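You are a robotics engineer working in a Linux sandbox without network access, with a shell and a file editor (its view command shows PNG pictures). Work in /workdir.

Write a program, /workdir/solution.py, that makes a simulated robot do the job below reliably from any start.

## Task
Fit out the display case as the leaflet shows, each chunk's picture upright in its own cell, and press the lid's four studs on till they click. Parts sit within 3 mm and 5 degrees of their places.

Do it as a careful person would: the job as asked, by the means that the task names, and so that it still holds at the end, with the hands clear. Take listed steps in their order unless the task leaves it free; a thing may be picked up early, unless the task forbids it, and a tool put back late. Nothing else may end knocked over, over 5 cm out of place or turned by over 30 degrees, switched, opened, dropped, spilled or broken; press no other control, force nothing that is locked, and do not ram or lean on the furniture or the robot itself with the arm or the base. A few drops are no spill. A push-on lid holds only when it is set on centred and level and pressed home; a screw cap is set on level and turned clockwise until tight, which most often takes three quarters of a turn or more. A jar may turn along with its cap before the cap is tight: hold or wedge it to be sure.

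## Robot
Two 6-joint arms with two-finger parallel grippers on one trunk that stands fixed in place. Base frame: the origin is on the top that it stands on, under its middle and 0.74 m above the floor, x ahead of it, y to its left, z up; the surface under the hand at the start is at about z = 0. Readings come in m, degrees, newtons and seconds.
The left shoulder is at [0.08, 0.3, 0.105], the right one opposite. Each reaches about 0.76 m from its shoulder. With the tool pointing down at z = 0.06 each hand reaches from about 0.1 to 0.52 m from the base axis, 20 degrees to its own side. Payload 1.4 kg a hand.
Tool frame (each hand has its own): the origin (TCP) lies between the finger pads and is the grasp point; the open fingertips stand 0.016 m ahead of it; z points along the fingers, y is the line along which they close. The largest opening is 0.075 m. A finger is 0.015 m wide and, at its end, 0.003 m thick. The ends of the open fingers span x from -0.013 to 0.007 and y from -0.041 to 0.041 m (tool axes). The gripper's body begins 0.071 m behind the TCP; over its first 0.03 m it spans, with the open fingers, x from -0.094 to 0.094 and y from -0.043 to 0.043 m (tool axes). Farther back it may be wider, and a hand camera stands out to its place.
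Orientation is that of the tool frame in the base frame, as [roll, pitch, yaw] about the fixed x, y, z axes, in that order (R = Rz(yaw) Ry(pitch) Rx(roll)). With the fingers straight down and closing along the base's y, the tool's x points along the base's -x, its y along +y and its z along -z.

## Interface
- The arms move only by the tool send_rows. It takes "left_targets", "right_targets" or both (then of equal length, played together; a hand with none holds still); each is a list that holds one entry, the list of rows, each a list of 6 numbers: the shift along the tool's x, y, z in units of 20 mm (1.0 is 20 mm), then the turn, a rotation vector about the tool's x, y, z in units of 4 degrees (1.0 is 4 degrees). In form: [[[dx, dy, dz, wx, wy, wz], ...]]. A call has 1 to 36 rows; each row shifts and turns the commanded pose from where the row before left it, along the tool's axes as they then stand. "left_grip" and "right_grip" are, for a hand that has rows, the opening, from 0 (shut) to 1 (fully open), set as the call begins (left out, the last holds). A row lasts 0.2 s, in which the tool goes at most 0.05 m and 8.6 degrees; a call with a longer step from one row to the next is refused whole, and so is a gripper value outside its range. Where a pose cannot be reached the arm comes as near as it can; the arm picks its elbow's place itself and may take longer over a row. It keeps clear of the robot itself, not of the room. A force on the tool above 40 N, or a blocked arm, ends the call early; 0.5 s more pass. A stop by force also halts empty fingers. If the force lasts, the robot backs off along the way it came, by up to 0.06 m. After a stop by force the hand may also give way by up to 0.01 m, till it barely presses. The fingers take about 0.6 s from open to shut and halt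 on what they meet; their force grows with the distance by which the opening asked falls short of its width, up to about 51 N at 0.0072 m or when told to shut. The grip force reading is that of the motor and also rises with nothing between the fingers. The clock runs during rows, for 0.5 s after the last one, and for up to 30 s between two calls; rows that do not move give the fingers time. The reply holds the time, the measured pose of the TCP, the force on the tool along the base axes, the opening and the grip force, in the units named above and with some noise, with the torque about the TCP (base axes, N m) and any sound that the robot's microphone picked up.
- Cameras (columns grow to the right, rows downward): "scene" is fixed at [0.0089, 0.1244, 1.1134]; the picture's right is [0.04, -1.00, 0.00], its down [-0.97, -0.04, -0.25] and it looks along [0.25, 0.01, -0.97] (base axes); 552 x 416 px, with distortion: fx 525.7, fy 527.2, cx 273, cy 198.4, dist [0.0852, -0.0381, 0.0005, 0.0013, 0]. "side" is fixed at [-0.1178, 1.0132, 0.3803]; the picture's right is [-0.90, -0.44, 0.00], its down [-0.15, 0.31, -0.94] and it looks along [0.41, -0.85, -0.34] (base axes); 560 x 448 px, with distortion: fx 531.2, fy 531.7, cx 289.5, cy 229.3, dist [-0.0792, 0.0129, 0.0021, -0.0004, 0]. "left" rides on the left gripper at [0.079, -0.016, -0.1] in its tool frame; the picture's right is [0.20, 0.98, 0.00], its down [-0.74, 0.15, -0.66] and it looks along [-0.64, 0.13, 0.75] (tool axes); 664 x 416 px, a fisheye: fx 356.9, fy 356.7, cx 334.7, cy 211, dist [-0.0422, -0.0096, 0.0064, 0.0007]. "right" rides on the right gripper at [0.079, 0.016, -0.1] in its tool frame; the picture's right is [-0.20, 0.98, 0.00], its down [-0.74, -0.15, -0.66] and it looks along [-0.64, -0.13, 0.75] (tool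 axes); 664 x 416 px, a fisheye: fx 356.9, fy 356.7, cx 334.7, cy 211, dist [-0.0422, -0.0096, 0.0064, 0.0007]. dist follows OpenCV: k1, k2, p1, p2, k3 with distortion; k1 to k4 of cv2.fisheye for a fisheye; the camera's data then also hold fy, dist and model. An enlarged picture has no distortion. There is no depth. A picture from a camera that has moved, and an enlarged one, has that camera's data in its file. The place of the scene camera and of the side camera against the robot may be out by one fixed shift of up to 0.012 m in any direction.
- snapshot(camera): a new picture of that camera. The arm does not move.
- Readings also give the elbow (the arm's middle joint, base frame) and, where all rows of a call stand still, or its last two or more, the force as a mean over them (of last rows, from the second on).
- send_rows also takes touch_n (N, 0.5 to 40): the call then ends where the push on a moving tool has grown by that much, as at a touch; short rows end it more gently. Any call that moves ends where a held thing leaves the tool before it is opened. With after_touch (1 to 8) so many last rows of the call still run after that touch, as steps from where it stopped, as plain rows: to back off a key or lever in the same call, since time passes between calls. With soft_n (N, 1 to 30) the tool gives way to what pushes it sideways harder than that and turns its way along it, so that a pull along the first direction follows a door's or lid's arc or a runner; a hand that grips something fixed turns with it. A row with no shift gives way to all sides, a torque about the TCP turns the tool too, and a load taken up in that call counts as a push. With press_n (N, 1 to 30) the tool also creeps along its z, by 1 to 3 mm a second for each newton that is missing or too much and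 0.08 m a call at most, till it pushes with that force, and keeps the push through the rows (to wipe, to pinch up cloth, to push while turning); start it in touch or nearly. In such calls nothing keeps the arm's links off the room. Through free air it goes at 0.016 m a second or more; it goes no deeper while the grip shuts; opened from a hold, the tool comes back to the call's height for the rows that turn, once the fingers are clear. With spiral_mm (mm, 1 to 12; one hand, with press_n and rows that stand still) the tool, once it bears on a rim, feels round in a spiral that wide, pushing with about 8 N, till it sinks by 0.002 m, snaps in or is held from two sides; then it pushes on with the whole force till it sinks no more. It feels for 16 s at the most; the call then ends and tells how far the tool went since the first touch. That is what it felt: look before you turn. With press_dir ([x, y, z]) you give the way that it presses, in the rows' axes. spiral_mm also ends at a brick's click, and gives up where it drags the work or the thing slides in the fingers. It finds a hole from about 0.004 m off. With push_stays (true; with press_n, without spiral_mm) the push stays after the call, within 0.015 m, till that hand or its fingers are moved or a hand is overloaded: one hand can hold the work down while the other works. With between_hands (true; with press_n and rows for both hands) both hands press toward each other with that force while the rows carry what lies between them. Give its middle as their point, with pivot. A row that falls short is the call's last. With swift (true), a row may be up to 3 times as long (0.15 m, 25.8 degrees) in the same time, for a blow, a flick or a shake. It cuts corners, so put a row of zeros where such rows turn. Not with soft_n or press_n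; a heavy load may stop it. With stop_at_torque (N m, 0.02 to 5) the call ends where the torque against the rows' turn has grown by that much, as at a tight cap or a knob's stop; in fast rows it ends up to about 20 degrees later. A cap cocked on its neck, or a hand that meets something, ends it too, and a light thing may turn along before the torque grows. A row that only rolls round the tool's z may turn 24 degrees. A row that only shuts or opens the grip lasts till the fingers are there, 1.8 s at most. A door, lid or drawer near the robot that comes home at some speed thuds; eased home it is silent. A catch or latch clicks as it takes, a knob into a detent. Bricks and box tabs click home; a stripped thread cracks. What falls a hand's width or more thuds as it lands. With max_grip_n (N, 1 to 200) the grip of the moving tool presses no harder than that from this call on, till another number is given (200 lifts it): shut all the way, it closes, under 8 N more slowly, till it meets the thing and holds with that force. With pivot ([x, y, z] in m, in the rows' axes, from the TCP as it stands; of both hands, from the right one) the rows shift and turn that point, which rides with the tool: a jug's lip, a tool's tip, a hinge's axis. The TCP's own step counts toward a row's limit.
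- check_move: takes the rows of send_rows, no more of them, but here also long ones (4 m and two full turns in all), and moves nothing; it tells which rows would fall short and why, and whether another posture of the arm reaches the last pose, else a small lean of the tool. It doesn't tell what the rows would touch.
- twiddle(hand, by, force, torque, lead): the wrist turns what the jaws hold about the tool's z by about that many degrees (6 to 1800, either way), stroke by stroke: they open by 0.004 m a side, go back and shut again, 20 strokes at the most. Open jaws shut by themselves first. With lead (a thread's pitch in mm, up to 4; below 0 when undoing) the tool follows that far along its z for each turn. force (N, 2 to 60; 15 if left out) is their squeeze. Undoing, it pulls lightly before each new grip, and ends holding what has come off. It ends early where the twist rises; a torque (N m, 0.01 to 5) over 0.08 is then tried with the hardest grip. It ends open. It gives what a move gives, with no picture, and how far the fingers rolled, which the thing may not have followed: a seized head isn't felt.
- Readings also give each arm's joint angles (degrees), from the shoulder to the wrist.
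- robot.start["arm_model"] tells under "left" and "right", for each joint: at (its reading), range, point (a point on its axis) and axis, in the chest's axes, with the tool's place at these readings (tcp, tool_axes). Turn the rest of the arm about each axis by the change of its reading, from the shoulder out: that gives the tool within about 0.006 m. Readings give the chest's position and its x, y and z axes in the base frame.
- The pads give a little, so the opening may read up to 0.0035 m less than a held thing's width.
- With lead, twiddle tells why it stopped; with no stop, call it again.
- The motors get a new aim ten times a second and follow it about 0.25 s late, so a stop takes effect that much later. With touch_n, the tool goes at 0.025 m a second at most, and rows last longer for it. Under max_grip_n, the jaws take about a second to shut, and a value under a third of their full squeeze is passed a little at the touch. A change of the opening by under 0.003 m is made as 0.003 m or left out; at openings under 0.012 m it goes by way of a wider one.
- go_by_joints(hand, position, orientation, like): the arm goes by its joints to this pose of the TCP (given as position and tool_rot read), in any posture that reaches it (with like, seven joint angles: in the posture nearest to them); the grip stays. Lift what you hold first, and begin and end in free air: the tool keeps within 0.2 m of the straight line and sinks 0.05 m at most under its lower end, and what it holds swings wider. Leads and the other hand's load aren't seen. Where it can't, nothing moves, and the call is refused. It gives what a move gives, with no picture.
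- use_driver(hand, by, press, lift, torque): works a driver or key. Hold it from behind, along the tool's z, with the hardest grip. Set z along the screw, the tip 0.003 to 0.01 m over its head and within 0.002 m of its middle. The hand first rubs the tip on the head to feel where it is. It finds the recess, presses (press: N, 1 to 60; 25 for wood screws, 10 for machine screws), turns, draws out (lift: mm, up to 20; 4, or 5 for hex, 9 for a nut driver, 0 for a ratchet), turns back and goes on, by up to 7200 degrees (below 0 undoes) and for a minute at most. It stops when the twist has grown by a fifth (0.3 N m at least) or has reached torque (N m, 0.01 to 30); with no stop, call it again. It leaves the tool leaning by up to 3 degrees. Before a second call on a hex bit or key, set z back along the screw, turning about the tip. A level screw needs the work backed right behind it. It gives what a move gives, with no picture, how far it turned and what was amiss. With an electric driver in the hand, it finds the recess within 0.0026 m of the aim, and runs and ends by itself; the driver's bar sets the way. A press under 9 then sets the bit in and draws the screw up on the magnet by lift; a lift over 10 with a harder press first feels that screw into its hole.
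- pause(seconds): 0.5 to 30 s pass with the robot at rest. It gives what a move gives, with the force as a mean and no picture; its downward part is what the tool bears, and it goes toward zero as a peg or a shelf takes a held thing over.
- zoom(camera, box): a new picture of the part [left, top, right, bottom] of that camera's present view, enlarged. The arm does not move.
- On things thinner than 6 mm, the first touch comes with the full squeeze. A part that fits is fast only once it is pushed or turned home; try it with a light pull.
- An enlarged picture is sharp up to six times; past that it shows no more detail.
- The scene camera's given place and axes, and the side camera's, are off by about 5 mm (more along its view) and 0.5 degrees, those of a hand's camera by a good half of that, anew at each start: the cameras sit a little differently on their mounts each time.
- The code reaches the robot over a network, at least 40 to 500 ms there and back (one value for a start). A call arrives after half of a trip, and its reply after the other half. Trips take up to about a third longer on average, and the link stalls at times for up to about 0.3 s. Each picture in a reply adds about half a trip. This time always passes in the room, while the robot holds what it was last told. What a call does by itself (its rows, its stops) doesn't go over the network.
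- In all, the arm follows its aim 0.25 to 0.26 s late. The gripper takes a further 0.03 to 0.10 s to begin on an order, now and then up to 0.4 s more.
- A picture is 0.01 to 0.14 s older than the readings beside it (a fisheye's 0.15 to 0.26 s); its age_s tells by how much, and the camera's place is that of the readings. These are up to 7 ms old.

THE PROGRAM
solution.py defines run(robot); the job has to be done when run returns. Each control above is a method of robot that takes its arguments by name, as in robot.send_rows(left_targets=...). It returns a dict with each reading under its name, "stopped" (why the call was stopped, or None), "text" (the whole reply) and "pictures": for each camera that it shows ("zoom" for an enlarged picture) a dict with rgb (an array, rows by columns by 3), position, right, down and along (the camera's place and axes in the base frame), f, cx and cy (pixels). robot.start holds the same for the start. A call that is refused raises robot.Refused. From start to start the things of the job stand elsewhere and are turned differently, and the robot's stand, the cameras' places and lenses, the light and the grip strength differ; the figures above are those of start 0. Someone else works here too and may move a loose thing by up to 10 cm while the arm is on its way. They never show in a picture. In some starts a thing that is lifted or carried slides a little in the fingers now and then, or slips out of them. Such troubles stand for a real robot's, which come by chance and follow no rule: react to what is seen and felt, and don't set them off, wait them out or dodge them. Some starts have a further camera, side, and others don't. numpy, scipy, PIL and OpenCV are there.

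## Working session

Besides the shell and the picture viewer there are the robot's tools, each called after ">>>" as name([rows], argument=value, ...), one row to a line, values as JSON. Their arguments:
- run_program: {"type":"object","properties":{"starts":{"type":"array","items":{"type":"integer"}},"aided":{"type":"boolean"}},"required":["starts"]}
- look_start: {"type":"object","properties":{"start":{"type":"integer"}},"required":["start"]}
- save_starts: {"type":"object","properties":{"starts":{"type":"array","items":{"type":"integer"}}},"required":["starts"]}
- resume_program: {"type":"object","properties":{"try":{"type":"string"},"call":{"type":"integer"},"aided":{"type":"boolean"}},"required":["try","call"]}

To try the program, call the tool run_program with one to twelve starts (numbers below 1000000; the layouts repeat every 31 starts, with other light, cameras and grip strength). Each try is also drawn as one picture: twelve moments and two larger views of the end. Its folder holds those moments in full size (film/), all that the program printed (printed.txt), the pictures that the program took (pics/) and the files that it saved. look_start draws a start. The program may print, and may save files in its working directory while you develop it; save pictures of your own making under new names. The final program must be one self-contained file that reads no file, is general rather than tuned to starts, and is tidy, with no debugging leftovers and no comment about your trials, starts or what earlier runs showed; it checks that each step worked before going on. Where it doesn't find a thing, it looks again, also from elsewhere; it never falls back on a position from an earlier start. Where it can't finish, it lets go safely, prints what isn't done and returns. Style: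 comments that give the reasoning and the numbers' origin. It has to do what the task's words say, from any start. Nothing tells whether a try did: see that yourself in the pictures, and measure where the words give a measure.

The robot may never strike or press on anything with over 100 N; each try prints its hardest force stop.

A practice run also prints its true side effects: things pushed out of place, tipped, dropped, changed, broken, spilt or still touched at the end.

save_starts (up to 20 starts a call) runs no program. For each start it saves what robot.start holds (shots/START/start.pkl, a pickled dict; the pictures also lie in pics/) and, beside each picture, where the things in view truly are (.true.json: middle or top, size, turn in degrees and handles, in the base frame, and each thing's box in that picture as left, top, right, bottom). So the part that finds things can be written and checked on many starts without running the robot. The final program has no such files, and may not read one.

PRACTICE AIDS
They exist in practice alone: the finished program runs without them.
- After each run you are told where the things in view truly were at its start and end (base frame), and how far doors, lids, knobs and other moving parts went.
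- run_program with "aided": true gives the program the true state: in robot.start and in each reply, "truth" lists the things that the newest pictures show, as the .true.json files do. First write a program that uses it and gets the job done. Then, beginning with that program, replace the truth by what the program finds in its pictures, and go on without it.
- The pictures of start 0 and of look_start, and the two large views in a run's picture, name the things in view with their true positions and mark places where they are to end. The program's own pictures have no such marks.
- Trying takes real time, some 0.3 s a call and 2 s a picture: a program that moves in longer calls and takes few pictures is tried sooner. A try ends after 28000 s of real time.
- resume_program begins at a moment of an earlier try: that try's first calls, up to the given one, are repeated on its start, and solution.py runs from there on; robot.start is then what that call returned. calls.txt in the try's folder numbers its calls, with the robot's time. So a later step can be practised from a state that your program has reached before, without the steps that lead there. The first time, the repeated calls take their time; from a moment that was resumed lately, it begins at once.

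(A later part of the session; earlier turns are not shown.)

```bash
cd /workdir && ls && wc -l src/*.py
```

```text
cal1.py
cal2.py
cal3.py
cal4.py
cal5.py
cal6.py
cal7.py
cal8.py
cal9.py
calib.py
dev.py
exp
f0.py
f1.py
f2.py
fits.py
k1.py
k2.py
k3.py
k4.py
k5.py
mont.py
ortho.py
pics
runs
shots
solution.py
src
start0
tab.py
v
   98 src/10_geom.py
   80 src/20_picture.py
  195 src/30_shapes.py
  210 src/40_models.py
  140 src/45_find.py
   55 src/50_kin.py
   68 src/55_hand.py
   84 src/60_belief.py
  142 src/65_arm.py
  278 src/70_room.py
  105 src/80_parts.py
  327 src/90_job.py
 1782 total
```

```bash
cd /workdir && cat src/0*.py src/10_geom.py src/20_picture.py src/30_shapes.py
```

```text
import copy
import functools
import itertools

import cv2
import numpy as np
from scipy.optimize import least_squares, linear_sum_assignment
from scipy.spatial import ConvexHull

MM = 0.001
DEG = np.pi / 180
UP = np.array([0.0, 0.0, 1.0])


# ---------------------------------------------------------------- poses
# A pose is a 4 x 4 matrix; a small change of one is six numbers, shift then turn.

def turn(vector):
    return cv2.Rodrigues(np.asarray(vector, float))[0]


def turn_vector(R):
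    return cv2.Rodrigues(np.ascontiguousarray(R))[0].ravel()


def pose(place=(0, 0, 0), R=None):
    T = np.eye(4)
    T[:3, 3] = place
    if R is not None:
        T[:3, :3] = R
    return T


def standing(x, y, yaw=0.0, z=0.0):
    """Pose of an upright thing."""
    return pose((x, y, z), turn(UP * yaw))


def yaw_of(T):
    return np.arctan2(T[1, 0], T[0, 0])


def lean_of(T):
    return np.arccos(np.clip(T[2, 2], -1, 1))


def wrap(angle):
    return (angle + np.pi) % (2 * np.pi) - np.pi


def inverse(T):
    return pose(-T[:3, :3].T @ T[:3, 3], T[:3, :3].T)


def carry(T, points):
    return np.asarray(points, float) @ T[:3, :3].T + T[:3, 3]


def shifted(T, by):
    return pose(T[:3, 3] + by, T[:3, :3])


def nudge(six):
    return pose(six[:3], turn(six[3:]))


def as_six(T):
    return np.r_[T[:3, 3], turn_vector(T[:3, :3])]


def apart(A, B):
    """Shift and turn, in the outer frame, that take pose A to pose B."""
    return np.r_[B[:3, 3] - A[:3, 3], turn_vector(B[:3, :3] @ A[:3, :3].T)]


def advanced(T, six):
    return pose(T[:3, 3] + six[:3], turn(six[3:]) @ T[:3, :3])


def adjoint(T):
    """Takes a small change in T's own frame to the same change in the outer frame."""
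    R = T[:3, :3]
    return np.block([[R, np.cross(T[:3, 3], R.T).T], [np.zeros((3, 3)), R]])


def spread(shift, angle):
    """Covariance of a pose from its standard deviations (one or three of each kind)."""
    return np.diag(np.r_[np.ones(3) * shift, np.ones(3) * angle] ** 2)


def unit(v):
    return v / (np.linalg.norm(v, axis=-1, keepdims=True) + 1e-12)


def length(v):
    return float(np.linalg.norm(v))


# ---------------------------------------------------------------- pictures

def tint(rgb):
    """Log red/green, log blue/green and log brightness: the light shifts these, but
    leaves the step between two neighbouring materials nearly the same."""
    v = np.log(np.maximum(rgb, 0) + 6.0)
    return np.stack([v[..., 0] - v[..., 1], v[..., 2] - v[..., 1], np.log(rgb.mean(-1) + 6.0)], -1)


class Picture:
    """A picture with its lens. Points are in the camera's frame; T is the camera's pose."""

    def __init__(self, data, camera=None):
        self.camera, self.shows_arms = camera, True
        self.rgb = cv2.GaussianBlur(data["rgb"].astype(np.float32), (0, 0), 0.7)
        self.height, self.width = self.rgb.shape[:2]
        self.focal = np.array([data["f"], data.get("fy", data["f"])])
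        self.centre = np.array([data["cx"], data["cy"]]) - 0.5      # given from the first pixel's corner
        self.model, self.dist = data.get("model"), data.get("dist")
        u, _, v = np.linalg.svd(np.c_[data["right"], data["down"], data["along"]])
        self.T = pose(data["position"], u @ v)

    def _bend(self, t):
        k, t2 = self.dist, t * t
        return 1 + t2 * (k[0] + t2 * (k[1] + t2 * (k[2] + t2 * k[3])))

    def _distort(self, ab):
        k, a, b = self.dist, ab[..., 0], ab[..., 1]
        r2 = np.minimum(a * a + b * b, 2.2)         # the polynomial folds back far outside the picture
        s = 1 + r2 * (k[0] + r2 * (k[1] + r2 * k[4]))
        return np.stack([a * s + 2 * k[2] * a * b + k[3] * (r2 + 2 * a * a),
                         b * s + k[2] * (r2 + 2 * b * b) + 2 * k[3] * a * b], -1)

    def project(self, X):
        X = np.asarray(X, float)
        if self.model == "fisheye":
            r = np.hypot(X[..., 0], X[..., 1]) + 1e-12
            t = np.arctan2(r, X[..., 2])
            ab = X[..., :2] * (t * self._bend(t) / r)[..., None]
        else:
            ab = X[..., :2] / np.maximum(X[..., 2:], 1e-3)
            if self.model == "radial":
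                ab = self._distort(ab)
        return ab * self.focal + self.centre

    def rays(self, uv):
        seen = (np.asarray(uv, float) - self.centre) / self.focal
        if self.model == "fisheye":
            t = r = np.linalg.norm(seen, axis=-1, keepdims=True) + 1e-12
            for _ in range(5):
                t = r / self._bend(t)
            return np.concatenate([seen / r * np.sin(t), np.cos(t)], -1)
        ab = seen
        if self.model == "radial":
            for _ in range(6):
                ab = ab + seen - self._distort(ab)
        return unit(np.concatenate([ab, np.ones_like(ab[..., :1])], -1))

    def pixel(self, points):
        """Where points of the room appear."""
        return self.project(carry(inverse(self.T), points))

    def on_level(self, uv, z):
        """The points of the room at height z that appear at these pixels."""
        d = self.rays(uv) @ self.T[:3, :3].T
        return self.T[:3, 3] + d * (z - self.T[2, 3]) / np.minimum(d[..., 2:], -1e-3)

    def inside(self, uv, margin=4):
        ok = ((uv >= margin) & (uv <= np.array([self.width, self.height]) - 1 - margin)).all(-1)
        if self.model == "fisheye":                 # its corners are black
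            ok &= np.linalg.norm(uv - self.centre, axis=-1) < 0.535 * self.width - margin
        return ok

    def sample(self, uv, image=None):
        grid = np.clip(uv, -1e4, 1e4).astype(np.float32).reshape(len(uv), -1, 2)
        image = self.rgb if image is None else image
        values = cv2.remap(image, grid, None, cv2.INTER_LINEAR, borderMode=cv2.BORDER_REPLICATE)
        return values.reshape(uv.shape[:-1] + image.shape[2:])


# ---------------------------------------------------------------- shapes and their fit to pictures

# Typical tint() of each material, sampled from enlarged pictures. Edges next to HIDING are not used.
MAT, WALNUT, FELT, PINE, BEECH, BRASS, PAPER, HIDING = range(8)
TINTS = np.array([[-0.24, -0.27, 4.35], [0.42, -0.28, 4.05], [0.14, -0.20, 5.00], [0.30, -0.46, 4.70],
                  [0.42, -0.45, 4.35], [0.10, -1.10, 4.10], [0.12, -0.08, 5.15], [0.05, 0.05, 3.90]])


def block(x, y, z):
    return np.array(list(itertools.product(x, y, z)), float)


def line(a, b, pitch=3 * MM):
    """Points along an edge, each with the edge's direction (n x 6)."""
    a, b = np.asarray(a, float), np.asarray(b, float)
    n = max(2, round(length(b - a) / pitch))
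    return np.c_[a + np.outer((np.arange(n) + 0.5) / n, b - a), np.tile(unit(b - a), (n, 1))]


def loop(corners, pitch=3 * MM):
    return np.vstack([line(a, b, pitch) for a, b in zip(corners, np.roll(corners, -1, 0))])


def rectangle(half_x, half_y, z):
    return np.array([[half_x, half_y, z], [-half_x, half_y, z], [-half_x, -half_y, z], [half_x, -half_y, z]])


class Shape:
    """Convex pieces, each given as (corner points, material), and points along the edges.
    berth is how much further than from other things the arms stay away from it."""

    def __init__(self, pieces, edges=(), berth=0.0):
        self.berth = berth
        faces = [np.unique(ConvexHull(points).equations.round(7), axis=0) for points, _ in pieces]
        most = max(map(len, faces))
        self.faces = np.array([np.vstack([f] + [f[:1]] * (most - len(f))) for f in faces])
        self.materials = np.array([material for _, material in pieces])
        self.corners = np.vstack([points for points, _ in pieces])
        self.low, self.high = self.corners.min(0), self.corners.max(0)
        self.middle, self.radius = (self.low + self.high) / 2, length(self.high - self.low) / 2
        self.edges = np.vstack(edges) if len(edges) else np.zeros((0, 6))

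    def cast(self, T, rays):
        """Distance, material and face normal that rays from the camera meet; T is the shape's pose there."""
        normals = self.faces[..., :3]
        outside = (normals @ inverse(T)[:3, 3] + self.faces[..., 3])[..., None].astype(np.float32)
        slope = normals.astype(np.float32) @ (rays @ T[:3, :3]).T.astype(np.float32)
        at = -outside / np.where(slope == 0, 1e-12, slope)
        entering = np.where(slope < 0, at, -np.inf)
        enter, leave = entering.max(1), np.where(slope >= 0, at, np.inf).min(1)
        enter = np.where((enter < leave) & (enter > 0), enter, np.inf)
        piece, ray = enter.argmin(0), np.arange(len(rays))
        face = entering[piece, :, ray].argmax(1)
        return enter[piece, ray], self.materials[piece], normals[piece, face] @ T[:3, :3].T

    def clearance(self, T, points):
        """A lower bound of each point's distance from the shape at pose T."""
        local = carry(inverse(T), points)
        distance = np.maximum(self.low - local, local - self.high).max(-1)
        near = distance < 0.07
        distance[near] = (self.faces[..., :3] @ local[near].T + self.faces[..., 3:]).max(1).min(0)
        return distance

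    def edges_seen_from(self, eye):
        return self.edges

    def outline(self, picture, T, others):
        """Edge points that show in the picture: places, pixel normals, and the step in tint across each."""
        edges = self.edges_seen_from(inverse(T)[:3, 3])
        X, uv, normal = edge_pixels(picture, T, edges)
        keep = picture.inside(uv)
        edges, X, uv, normal = edges[keep], X[keep], uv[keep], normal[keep]
        scene = [(self, T)] + list(others)
        distance = np.linalg.norm(X, axis=1)
        near, one, face_one = cast(scene, picture.rays(uv - 1.5 * normal))
        far, two, face_two = cast(scene, picture.rays(uv + 1.5 * normal))
        crease = (face_one * face_two).sum(1) < 0.5
        keep = (cast(scene, unit(X))[0] > distance - 1.5 * MM) & (one != HIDING) & (two != HIDING)
        keep &= (one != two) | (crease & (one != MAT))
        return edges[keep, :3], normal[keep], (TINTS[two] - TINTS[one])[keep]

    def fit(self, pictures, guess, cov, others):
        return fit_edges(pictures, self, guess, cov, others)


def cast(scene, rays):
    """What rays meet first among (shape, pose) pairs; the mat where they meet nothing."""
    distance, material, normal = np.full(len(rays), np.inf), np.full(len(rays), MAT), np.zeros((len(rays), 3))
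    for shape, T in scene:
        middle = carry(T, shape.middle)
        passing = np.flatnonzero(middle @ middle - np.maximum(rays @ middle, 0) ** 2 < shape.radius ** 2)
        if len(passing):
            d, m, n = shape.cast(T, rays[passing])
            nearer = d < distance[passing]
            met = passing[nearer]
            distance[met], material[met], normal[met] = d[nearer], m[nearer], n[nearer]
    return distance, material, normal


def edge_pixels(picture, T, edges):
    X = carry(T, edges[:, :3])
    uv = picture.project(X)
    along = unit(picture.project(carry(T, edges[:, :3] + 1e-4 * edges[:, 3:6])) - uv)
    return X, uv, np.c_[-along[:, 1], along[:, 0]]


def find_steps(picture, uv, normal, step, reach, strip=2):
    """Along each normal, the places (pixels) where the colour changes, and how well each change
    matches the expected step in tint. Where no step is expected (a crease), any counts a little."""
    s = np.arange(-reach - 3.0, reach + 4.0)
    along = np.c_[-normal[:, 1], normal[:, 0]]
    track = uv[:, None] + s[:, None] * normal[:, None]
    profile = np.mean([picture.sample(track + k * along[:, None]) for k in range(-strip, strip + 1)], 0)
    slope = np.linalg.norm(profile[:, 2:] - profile[:, :-2], axis=2)
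    before, here, after = slope[:, 1:-3], slope[:, 2:-2], slope[:, 3:-1]
    offset = s[3:-3] + np.clip(0.5 * (after - before) / np.maximum(2 * here - before - after, 1e-3), -0.5, 0.5)
    change = tint((profile[:, 5:-1] + profile[:, 6:]) / 2) - tint((profile[:, 1:-5] + profile[:, :-6]) / 2)
    trust = 1 / np.array([0.08, 0.14, 0.45]) ** 2       # shade changes brightness most, red/green least
    size = (step ** 2 * trust).sum(1, keepdims=True)
    match = np.clip((change * (step * trust)[:, None]).sum(2) / np.maximum(size, 1e-9) / 0.7, 0, 1) ** 2
    match = np.where(size > 0, match, 0.4 * np.clip(np.abs(change[..., 2]) / 0.2, 0, 1) ** 2)
    strongest = cv2.dilate(here, np.ones((1, 7), np.uint8))
    peak = (here > before) & (here >= after) & (here > 0.5 * strongest) & picture.inside(track[:, 3:-3], 2)
    weight = match * peak
    best = np.argsort(-weight, axis=1)[:, :6]
    return np.take_along_axis(offset, best, 1), np.take_along_axis(weight, best, 1)


class Fit:
    """A shape's pose in a camera's frame, its covariance (own frame), what the pictures alone
    tell (information, and pull away from the guess), and the share of edge points that were found."""

    def __init__(self, T, cov, information=None, pull=None, share=0.0, count=0):
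        self.T, self.cov, self.information, self.pull = T, cov, information, pull
        self.share, self.count = share, count


def fit_edges(pictures, shape, guess, cov, others=lambda T: (), rounds=4):
    """Move a shape from a guessed pose (with covariance) until its edges lie on the pictures' edges.
    All pictures are from one place. others(T) lists the (shape, pose) pairs around it."""
    prior, T, open_cov = np.linalg.inv(cov), guess, cov
    trials = np.random.default_rng(0).standard_normal((3000, 6))
    for stage in range(rounds):
        J, offset, weight, floor = [], [], [], []
        for picture in pictures:
            X, normal, step = shape.outline(picture, T, others(T))
            if not len(X):
                continue
            uv = picture.project(carry(T, X))
            gradient = np.stack([((picture.project(carry(T, X + 1e-5 * e)) - uv) * normal).sum(1) / 1e-5
                                 for e in np.eye(3)], 1)
            j = np.c_[gradient, np.cross(X, gradient)]
            reach = int(np.clip(3 * np.sqrt(((j @ open_cov) * j).sum(1).max()), 5 if stage > 1 else 9, 70))
            o, w = find_steps(picture, uv, normal, step, reach)
            J.append(j), offset.append(o), weight.append(w)
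            floor.append(np.maximum(0.6, 0.12 * MM * np.linalg.norm(gradient, axis=1)))
        if sum(map(len, J)) < 8:
            return Fit(guess, cov)
        J, offset, weight, floor = map(np.concatenate, (J, offset, weight, floor))
        base = as_six(inverse(guess) @ T)
        width = np.sqrt(((J @ open_cov) * J).sum(1))
        x = np.zeros(6)
        if stage == 0 and np.median(width) > 1.5:
            x = search_edges(J, offset, weight, trials @ np.linalg.cholesky(cov).T, width, prior)
        for blur in (6, 4, 3, 2, 1.5, 1.2, 1, 1)[min(2 * stage, 4):]:
            sigma = (floor * blur)[:, None]
            miss = offset - (J @ x)[:, None]
            p = weight * np.exp(-0.5 * (miss / sigma) ** 2)
            sure = p.sum(1) / (p.sum(1) + 0.12)
            target = (p * offset).sum(1) / (p.sum(1) + 1e-12)
            Jw = J * (sure / sigma[:, 0] ** 2)[:, None] * 0.5       # neighbours' errors are not independent
            information = Jw.T @ J
            x = np.linalg.solve(information + prior, Jw.T @ target - prior @ base)
        T = T @ nudge(x)
        open_cov = np.linalg.inv(information + prior)
    found = np.minimum((weight * (np.abs(miss) < 2 * sigma)).sum(1) / 0.25, 1)
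    return Fit(T, open_cov, information, (information + prior) @ as_six(inverse(guess) @ T),
               found.mean(), found.sum())


def search_edges(J, offset, weight, trials, width, prior):
    """Coarse to fine, the change of pose among many trials that brings most edge points near a step."""
    some = slice(None, None, max(1, len(J) // 200))
    J, offset, weight, width = J[some], offset[some], weight[some], width[some]
    grid, rows = np.arange(-80, 81), np.arange(len(J))
    best = np.zeros((1, 6))
    for scale in (1.3, 0.45, 0.18, 0.07):
        sigma = np.maximum(1.2, 0.25 * scale * width)[:, None, None]
        table = (weight[..., None] * np.exp(-0.5 * ((offset[..., None] - grid) / sigma) ** 2)).max(1)
        x = np.vstack([best, best[np.arange(len(trials)) % len(best)] + scale * trials])
        score = table[rows, np.clip(np.rint(x @ J.T).astype(int), -80, 80) + 80].mean(1)
        best = x[np.argsort(0.002 * ((x @ prior) * x).sum(1) - score)[:20]]
    return best[0]

cat: 'src/0*.py': No such file or directory
```

```bash
cd /workdir && cat src/40_models.py src/45_find.py
```

```text
# ---------------------------------------------------------------- the things of the job
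# Sizes are measured from enlarged pictures. Each thing's origin lies under its middle.
# The case's x runs along its length, and its nameplate faces -y.

RIM, FLOOR, PIN_TOP = 35.5 * MM, 7.5 * MM, 47 * MM
PINS = rectangle(139.5 * MM, 65.5 * MM, RIM)
CELL_PITCH, ROW_PITCH = 68 * MM, 62 * MM
DIVIDER_HEIGHT, CHUNK_HEIGHT, LID_THICKNESS = 28 * MM, 19 * MM, 3 * MM
RACK_SEATS = [pose((0, -32 * MM * k, 4.5 * MM)) for k in range(4)]      # the long divider's first


def box(x, y, z):
    """Corners of a block given in millimetres."""
    return block(x, y, z) * MM


def circle(radius, z, n=24):
    angles = np.arange(n) * 2 * np.pi / n
    return np.c_[radius * np.cos(angles), radius * np.sin(angles), np.full(n, z)]


def case_shape():
    pieces = [(box((-146, 146), (59 * s, 72 * s), (0, 35.5)), WALNUT) for s in (-1, 1)]
    pieces += [(box((133 * s, 146 * s), (-72, 72), (0, 35.5)), WALNUT) for s in (-1, 1)]
    pieces += [(box((-133, 133), (-59, 59), (0, 7.5)), FELT)]
    pieces += [(box((-2.5, 2.5), (-2.5, 2.5), (0, 11.5)) + pin, HIDING) for pin in PINS]
    outlines = [(0.146, 0.072, RIM), (0.146, 0.072, 0), (0.1331, 0.0591, RIM), (0.1331, 0.0591, FLOOR)]
    return Shape(pieces, [loop(rectangle(*sizes)) for sizes in outlines])


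def divider_shape(half_length):
    foot = rectangle(half_length * MM, 3 * MM, 0)
    top = foot + UP * DIVIDER_HEIGHT
    edges = [line(a, b, 2 * MM) for a, b in zip(foot, top)]
    for corners in foot, top:
        edges += [line(corners[k - 1], corners[k], 3 * MM if k % 2 else 1.2 * MM) for k in range(4)]
    return Shape([(np.vstack([foot, top]), PINE)], edges)


def rack_shape(dividers):
    """The rack together with the dividers, as (shape, seat) pairs, that stand in it."""
    foot = rectangle(0.055, 0.062, 0) - [0, 0.048, 0]
    top = foot + UP * 0.012
    pieces = [(carry(seat, shape.corners), PINE) for shape, seat in dividers]
    edges = [shape.edges + np.r_[seat[:3, 3], 0, 0, 0] for shape, seat in dividers]
    return Shape(pieces + [(np.vstack([foot, top]), BEECH)], edges + [loop(foot), loop(top)])


class Turned(Shape):
    """A brass part that is round about its z, from (radius, height) pairs in millimetres."""

    def __init__(self, profile):
        super().__init__([(np.vstack([circle(r * MM, z * MM) for r, z in profile]), BRASS)], berth=3 * MM)

    def outline(self, picture, T, others):
        uv = picture.project(carry(T, self.corners))
        around = cv2.convexHull(uv.astype(np.float32), returnPoints=False).ravel()
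        edges = loop(self.corners[around], 1.5 * MM)
        X, at, normal = edge_pixels(picture, T, edges)
        normal *= np.sign(((at - uv.mean(0)) * normal).sum(1, keepdims=True))
        distance, behind, _ = cast(others, picture.rays(at + 1.5 * normal))
        keep = picture.inside(at) & (distance > np.linalg.norm(X, axis=1) - 3 * MM) & (behind != HIDING)
        return edges[keep, :3], normal[keep], (TINTS[behind] - TINTS[BRASS])[keep]


class Lid(Shape):
    """The clear sheet with its knob. The sheet hides nothing; it makes what lies behind it paler and bluer."""

    HAZE = np.array([0.06, 0.15, 0.10])

    def __init__(self):
        self.knob = Turned([(8, 3), (10.8, 11), (10.8, 23)])
        super().__init__([(box((-149, 149), (-75, 75), (0, 3)), MAT), (box((-9, 9), (-9, 9), (3, 23)), BRASS)],
                         [loop(rectangle(0.149, 0.075, LID_THICKNESS))])

    def cast(self, T, rays):
        return self.knob.cast(T, rays)

    def outline(self, picture, T, others):
        edges, outward = self.edges.copy(), np.cross(self.edges[:, 3:], UP)
        edges[((inverse(T)[:3, 3] - edges[:, :3]) * outward).sum(1) > 0, 2] = 0     # near sides end at their foot
        X, uv, normal = edge_pixels(picture, T, edges)
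        out = picture.project(carry(T, edges[:, :3] + MM * outward)) - uv
        normal *= -np.sign((out * normal).sum(1, keepdims=True))
        distance, behind, _ = cast([(self, T)] + list(others), unit(X))
        keep = picture.inside(uv) & (distance > np.linalg.norm(X, axis=1)) & (behind == MAT)
        for side in -4, 4:
            keep &= cast(others, picture.rays(uv + side * normal))[1] == MAT
        sheet = edges[keep, :3], normal[keep], np.tile(self.HAZE, (keep.sum(), 1))
        return tuple(map(np.vstack, zip(sheet, self.knob.outline(picture, T, others))))


def ring(n, radii):
    angles, r = np.arange(n) * 2 * np.pi / n, np.resize(radii, n)
    return np.c_[r * np.sin(angles), 1.8 + r * np.cos(angles)]


def mirrored(half):
    return np.vstack([half, np.array(half)[::-1] * [-1, 1]])


# Each chunk's paint and the outline of its symbol (mm; +y is up in its picture), in the
# leaflet's order: back row from left to right, then front row, as seen from the nameplate.
CHUNKS = {
    "red": ((185, 45, 35), mirrored([(0, 6.2), (1.3, 9.1), (5, 10.3), (8.4, 8.8), (9.9, 5.4), (8.3, 1.6),
                                     (1.7, -4.4), (0, -7)])),
    "yellow": ((205, 160, 28), ring(22, [9.4, 6])),
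    "blue": ((40, 72, 140), mirrored([(0, 8.1), (2.5, 1.2), (3.9, 1.2), (6.3, 8.7), (8.4, 2.2), (9.7, 0.4),
                                      (9.6, -4.5)])),
    "pink": ((225, 125, 145), ring(32, [8.6])),
    "green": ((42, 103, 42), ring(50, [9.7, 9.4, 8.8, 7.7, 6.4, 5, 6.4, 7.7, 8.8, 9.4])),
    "black": ((52, 43, 42), [(3.9, 11), (-6.5, 0.4), (-0.6, 0.2), (-3.5, -7.5), (6.8, 3.8), (1.1, 4)]),
    "orange": ((190, 90, 22), mirrored([(0, 11.4), (8, 2.4), (3.2, 2.6), (3.5, -7.3)])),
    "purple": ((100, 45, 118), ring(10, [9.7, 4.4])),
}


class Chunk(Shape):
    """A lump of stone. Its outline is irregular, so it is known by the picture on its flat top."""

    HALF, FINE = 15, 10         # the drawing reaches 15 mm each way, with 10 pixels to the millimetre

    def __init__(self, colour):
        super().__init__([(np.vstack([circle(MM, z, 12) * [18, 16, 1] for z in (0, CHUNK_HEIGHT)]), HIDING)],
                         berth=3 * MM)
        self.paint, symbol = CHUNKS[colour]
        white, dark, n = (210, 185, 165), (42, 34, 30), 2 * self.HALF * self.FINE
        image = np.full((n, n, 3), self.paint, np.uint8)

        def draw(points, fill, pen):
            corners = [np.int32((np.array(points) * self.FINE + n / 2 - 0.5) * 16)]
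            cv2.fillPoly(image, corners, fill, cv2.LINE_AA, 4)
            if pen:
                cv2.polylines(image, corners, True, dark, pen, cv2.LINE_AA, 4)

        draw(symbol, white, 8)
        if colour in ("yellow", "green"):
            draw(ring(24, 3.2), CHUNKS["orange" if colour == "yellow" else "yellow"][0], 8)
        if colour == "pink":
            for end in ring(8, 8.6)[[0, 3, 4, 5]]:
                draw([end, (0, 1.8)], dark, 11)
        draw(rectangle(7, 0.7, 0)[:, :2] - [0, 10.6], dark if colour in ("yellow", "pink", "orange") else white, 0)
        self.image = image.astype(np.float32)

    def drawing(self, xy, blur):
        """The picture's colours at points of the top, as a camera sees them that blurs by so much."""
        image = cv2.GaussianBlur(self.image, (0, 0), blur / MM * self.FINE)
        at = ((xy[..., :2] / MM + self.HALF) * self.FINE - 0.5).astype(np.float32)
        return cv2.remap(image, at.reshape(len(at), -1, 2), None, cv2.INTER_LINEAR,
                         borderMode=cv2.BORDER_REPLICATE).reshape(xy.shape[:-1] + (3,))

    def blur_in(self, picture, T):
        return 0.35 * MM + 0.9 * length(T[:3, 3]) / picture.focal[0]

    def search(self, picture, T, reach, turns):
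        """The pose in the plane of T, within reach of it and at one of these turns, that matches best."""
        pitch, half = 0.7 * MM, 17
        view = level_grid(half + int(reach / pitch) + 1, pitch, CHUNK_HEIGHT)
        seen = picture.sample(picture.project(carry(T, view)))
        drawn = self.drawing(level_grid(half, pitch, 0) @ about(2, turns)[:, None], self.blur_in(picture, T))
        scores = np.array([cv2.matchTemplate(seen, one, cv2.TM_CCOEFF_NORMED) for one in drawn])
        k, row, column = np.unravel_index(scores.argmax(), scores.shape)
        return T @ standing(*view[row + half, column + half, :2], turns[k]), scores.max()

    def fit(self, pictures, guess, cov, others):
        """Gauss-Newton on the colours of the top, allowing for any linear change of colour by the light."""
        picture, prior = pictures[-1], np.linalg.inv(cov)
        X = level_grid(26, 0.5 * MM, CHUNK_HEIGHT).reshape(-1, 3)
        X = X[np.hypot(X[:, 0], X[:, 1]) < 13.5 * MM]
        sd = np.sqrt(np.diag(cov))
        steps = min(int(3 * sd[5] / (6 * DEG)) + 1, 30)
        T, _ = self.search(picture, guess, min(3 * length(sd[:3]), 0.05), np.arange(-steps, steps + 1) * 6 * DEG)
        there = carry(T, X)
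        shows = picture.inside(picture.project(there))
        shows &= cast(others(T), unit(there))[0] > np.linalg.norm(there, axis=1)
        if shows.mean() < 0.45:
            return Fit(guess, cov)
        X = X[shows]
        drawn = self.drawing(X, self.blur_in(picture, T))
        colours = np.linalg.qr(np.c_[np.ones(len(X)), drawn])[0]
        for _ in range(10):
            seen = picture.sample(picture.project(carry(T, X)))
            slope = np.stack([picture.sample(picture.project(carry(T, X + e))) -
                              picture.sample(picture.project(carry(T, X - e))) for e in 0.2 * MM * np.eye(3)], 2)
            J = np.concatenate([slope, np.cross(X[:, None], slope)], 2).reshape(len(X), 18) / (0.4 * MM)
            J = (J - colours @ (colours.T @ J)).reshape(-1, 6)
            miss = (seen - colours @ (colours.T @ seen)).ravel()
            # Chips in the paint count little; about 60 neighbouring values share one error.
            Jw = J / (60 * (miss.var() + 0.3 * miss ** 2) + 1e-6)[:, None]
            information = Jw.T @ J
            T = T @ nudge(-np.linalg.solve(information + prior, Jw.T @ miss + prior @ as_six(inverse(guess) @ T)))
        likeness = unit((seen - seen.mean(0)).ravel()) @ unit((drawn - drawn.mean(0)).ravel())
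        return Fit(T, np.linalg.inv(information + prior), information,
                   (information + prior) @ as_six(inverse(guess) @ T), max(likeness, 0) ** 3, len(X))


def level_grid(half, pitch, z):
    steps = np.arange(-half, half + 1) * pitch
    return np.stack(np.broadcast_arrays(steps[None], steps[:, None], z), -1)


CASE, LID = case_shape(), Lid()
LONG_DIVIDER, SHORT_DIVIDER = divider_shape(137.5), divider_shape(63.5)
STUD = Turned([(8, 0), (8, 13), (5, 16)])
# The leaflet is a tent 0.42 m wide whose 0.3 m face leans back at 59 degrees; origin mid-foot, facing -x.
LEAFLET = Shape([(np.array([[x, y, z] for y in (-0.21, 0.21) for x, z in ((0, 0), (0.155, 0.257), (0.2, 0))]), PAPER)],
                [line((0, -0.21, 0), (0, 0.21, 0))] + [line((0, y, 0), (0.062, y, 0.103)) for y in (-0.21, 0.21)],
                berth=6 * MM)


# ---------------------------------------------------------------- finding things anywhere in a picture

TABLE = np.array([[-0.08, -0.85], [0.8, 0.9]])      # corners of all that the arms could reach


def mosaic(whole, tiles, scale=2.6):
    """One sharp picture from enlarged parts of a camera's view, each exposed like the whole view."""
    result = copy.copy(whole)
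    result.model, result.width, result.height = None, int(whole.width * scale), int(whole.height * scale)
    result.focal, result.centre = whole.focal * scale * 0.96, (whole.centre + 0.5) * scale - 0.5
    pixels = np.stack(np.meshgrid(np.arange(result.width), np.arange(result.height)), -1)
    uv = whole.project(result.rays(pixels))
    result.rgb = whole.sample(uv) * whole.inside(uv, 0)[..., None]
    for tile in tiles:
        corners = result.project(tile.rays([[2, 2], [tile.width - 2, tile.height - 2]]))
        (left, top), (right, bottom) = np.maximum(corners, 0).astype(int)
        part = slice(top, bottom), slice(left, right)
        sharp = tile.sample(tile.project(result.rays(pixels[part])))
        result.rgb[part] = sharp * np.median((result.rgb[part] + 1) / (sharp + 1), (0, 1))
    return result


def from_above(picture, z, pitch, area=TABLE):
    """A grid of points at height z, their tints with the picture's colour cast taken out, and which show."""
    x, y = (np.arange(low, high, pitch) for low, high in area.T)
    points = np.stack(np.broadcast_arrays(x[:, None], y[None], z), -1)
    uv = picture.pixel(points)
    some = tint(picture.rgb[::8, ::8]).reshape(-1, 3)
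    greenest = some[np.argsort(np.abs(some[:, :2] - TINTS[MAT, :2] + 0.1).sum(1))[:len(some) // 4]]
    return points, tint(picture.sample(uv)) - np.median(greenest, 0) + TINTS[MAT], picture.inside(uv)


def likeness(tints, to, leeway=(0.16, 0.22, 0.6)):
    return np.exp(-0.5 * (((tints - to) / leeway) ** 2).sum(-1))


def mat_like(tints):
    return np.clip((-0.04 - tints[..., 0]) / 0.1, 0, 1) * (np.abs(tints[..., 1] - TINTS[MAT, 1]) < 0.3)


def wood_like(tints):
    return np.clip((tints[..., 0] - 0.08) / 0.15, 0, 1) * np.clip((-0.1 - tints[..., 1]) / 0.12, 0, 1)


def brass_like(tints):
    return np.clip((-0.48 - tints[..., 1]) / 0.3, 0, 1) * (np.abs(tints[..., 0] - 0.15) < 0.4)


def pale(tints):
    return np.clip((tints[..., 2] - 4.5) / 0.3, 0, 1) * (tints[..., 0] > -0.08)


def within(x, y, half_x, half_y):
    return (np.abs(x) < half_x) & (np.abs(y) < half_y)


def between(r, inner, outer):
    return (r >= inner) & (r < outer)


# A stencil lists what a thing looks like from above: (a test of the tint, a region in mm, its weight).

def case_stencil(x, y):
    rim = within(x, y, 146, 72) & ~within(x, y, 133, 59)
    return [(wood_like, rim, 0.7), (pale, rim, -0.5), (pale, within(x, y, 125, 50), 0.4),
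            (wood_like, within(x, y, 165, 90) & ~within(x, y, 150, 76), -0.2)]


def rack_stencil(x, y):
    tops = within(x, y, 137, 3.5) | (within(x, (y + 16) % 32 - 16, 63, 3.5) & between(y, -112, 0))
    around = within(x, y + 48, 165, 90) & ~within(x, y, 142, 10) & ~within(x, y + 48, 70, 66)
    return [(wood_like, tops, 0.7), (wood_like, within(x, y + 48, 52, 58), 0.3), (wood_like, around, -0.7)]


def leaflet_stencil(x, y):
    beside = within(x, np.abs(y) - 230, 10, 14)
    return [(pale, within(x - 8, y, 6, 208), 1.0), (pale, within(x + 12, y, 10, 215), -1.0), (pale, beside, -0.7),
            (mat_like, within(x + 12, y, 10, 215), 0.3), (mat_like, within(x - 45, y, 35, 120), -1.0)]


def brass_stencil(x, y):
    r = np.hypot(x, y)
    return [(brass_like, r < 8, 1.0), (brass_like, between(r, 17, 24), -0.8)]


def chunk_stencil(paint):
    def painted(tints):
        return likeness(tints, tint(np.array(paint, float)), (0.3, 0.4, 0.6))

    def stencil(x, y):
        r = np.hypot(x, y)
        return [(painted, between(r, 9, 15), 1.0), (painted, between(r, 22, 27), -0.6), (mat_like, r < 5, -0.5)]
    return stencil


def sweep(picture, stencil, z, half, pitch, yaws=(0.0,), area=TABLE):
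    """Slide and turn a stencil (reaching half metres each way) over the view from above.
    Gives the poses where it fits at all, the best first."""
    points, tints, shows = from_above(picture, z, pitch, area)
    flat = level_grid(int(half / pitch), pitch / MM, 0).transpose(1, 0, 2)
    layers, best, best_yaw = {}, np.full(shows.shape, -9.0, np.float32), np.zeros(shows.shape)
    for yaw in yaws:
        x, y, _ = np.moveaxis(flat @ about(2, yaw), -1, 0)
        score = 0
        for test, region, weight in stencil(x, y):
            if test not in layers:
                layers[test] = (test(tints) * shows).astype(np.float32)
            score = score + cv2.filter2D(layers[test], -1, region * weight / region.sum(), borderType=cv2.BORDER_CONSTANT)
        best_yaw[score > best] = yaw
        best = np.maximum(best, score)
    apart_by = np.ones((2 * int(min(half / 2, 0.03) / pitch) + 1,) * 2, np.uint8)
    peaks = (best == cv2.dilate(best, apart_by)) & (best > 0.2)
    return [standing(*points[peaks][k, :2], best_yaw[peaks][k]) for k in np.argsort(-best[peaks])[:80]]


def lid_yaw(picture, knob):
    """The turn about the knob at which the sheet's outline shows the most haze, and how much that is."""
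    points, tints, shows = from_above(picture, LID_THICKNESS, 1.5 * MM, knob[:2] + np.array([[-0.19], [0.19]]))
    plain = shows & (likeness(tints, TINTS[MAT] + Lid.HAZE, (0.14, 0.3, 0.7)) > 0.4)
    haze = np.where(plain, tints @ [0.7, 1.0, 0.3], np.nan)
    yaws = np.arange(180) * DEG
    outward = np.cross(LID.edges[:, 3:], UP)

    def along_outline(beyond):
        at = (LID.edges[:, :3] + beyond * outward) @ about(2, -yaws) + knob - points[0, 0]
        return haze[tuple(np.moveaxis(np.rint(at[..., :2] / (1.5 * MM)).astype(int), -1, 0))]

    steps = np.mean([along_outline(-d * MM) - along_outline(d * MM) for d in (4, 6, 8)], 0)
    score = np.nansum(np.clip(steps, -0.06, 0.06), 1) / (np.isfinite(steps).sum(1) + 60) / 0.06
    return yaws[score.argmax()], score.max()


def mat_bounds(picture):
    """How far the mat is seen to reach: [[least x, least y], [most x, most y]]."""
    points, tints, shows = from_above(picture, 0, 4 * MM)
    mat = shows & (mat_like(tints) > 0.5) & (tints[..., 1] < -0.1) & (tints[..., 2] > 3)
    seen = points[cv2.morphologyEx(np.uint8(mat), cv2.MORPH_OPEN, np.ones((9, 9))) > 0][:, :2]
    return np.array([np.percentile(seen, 0.3, 0), np.percentile(seen, 99.7, 0)])
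```

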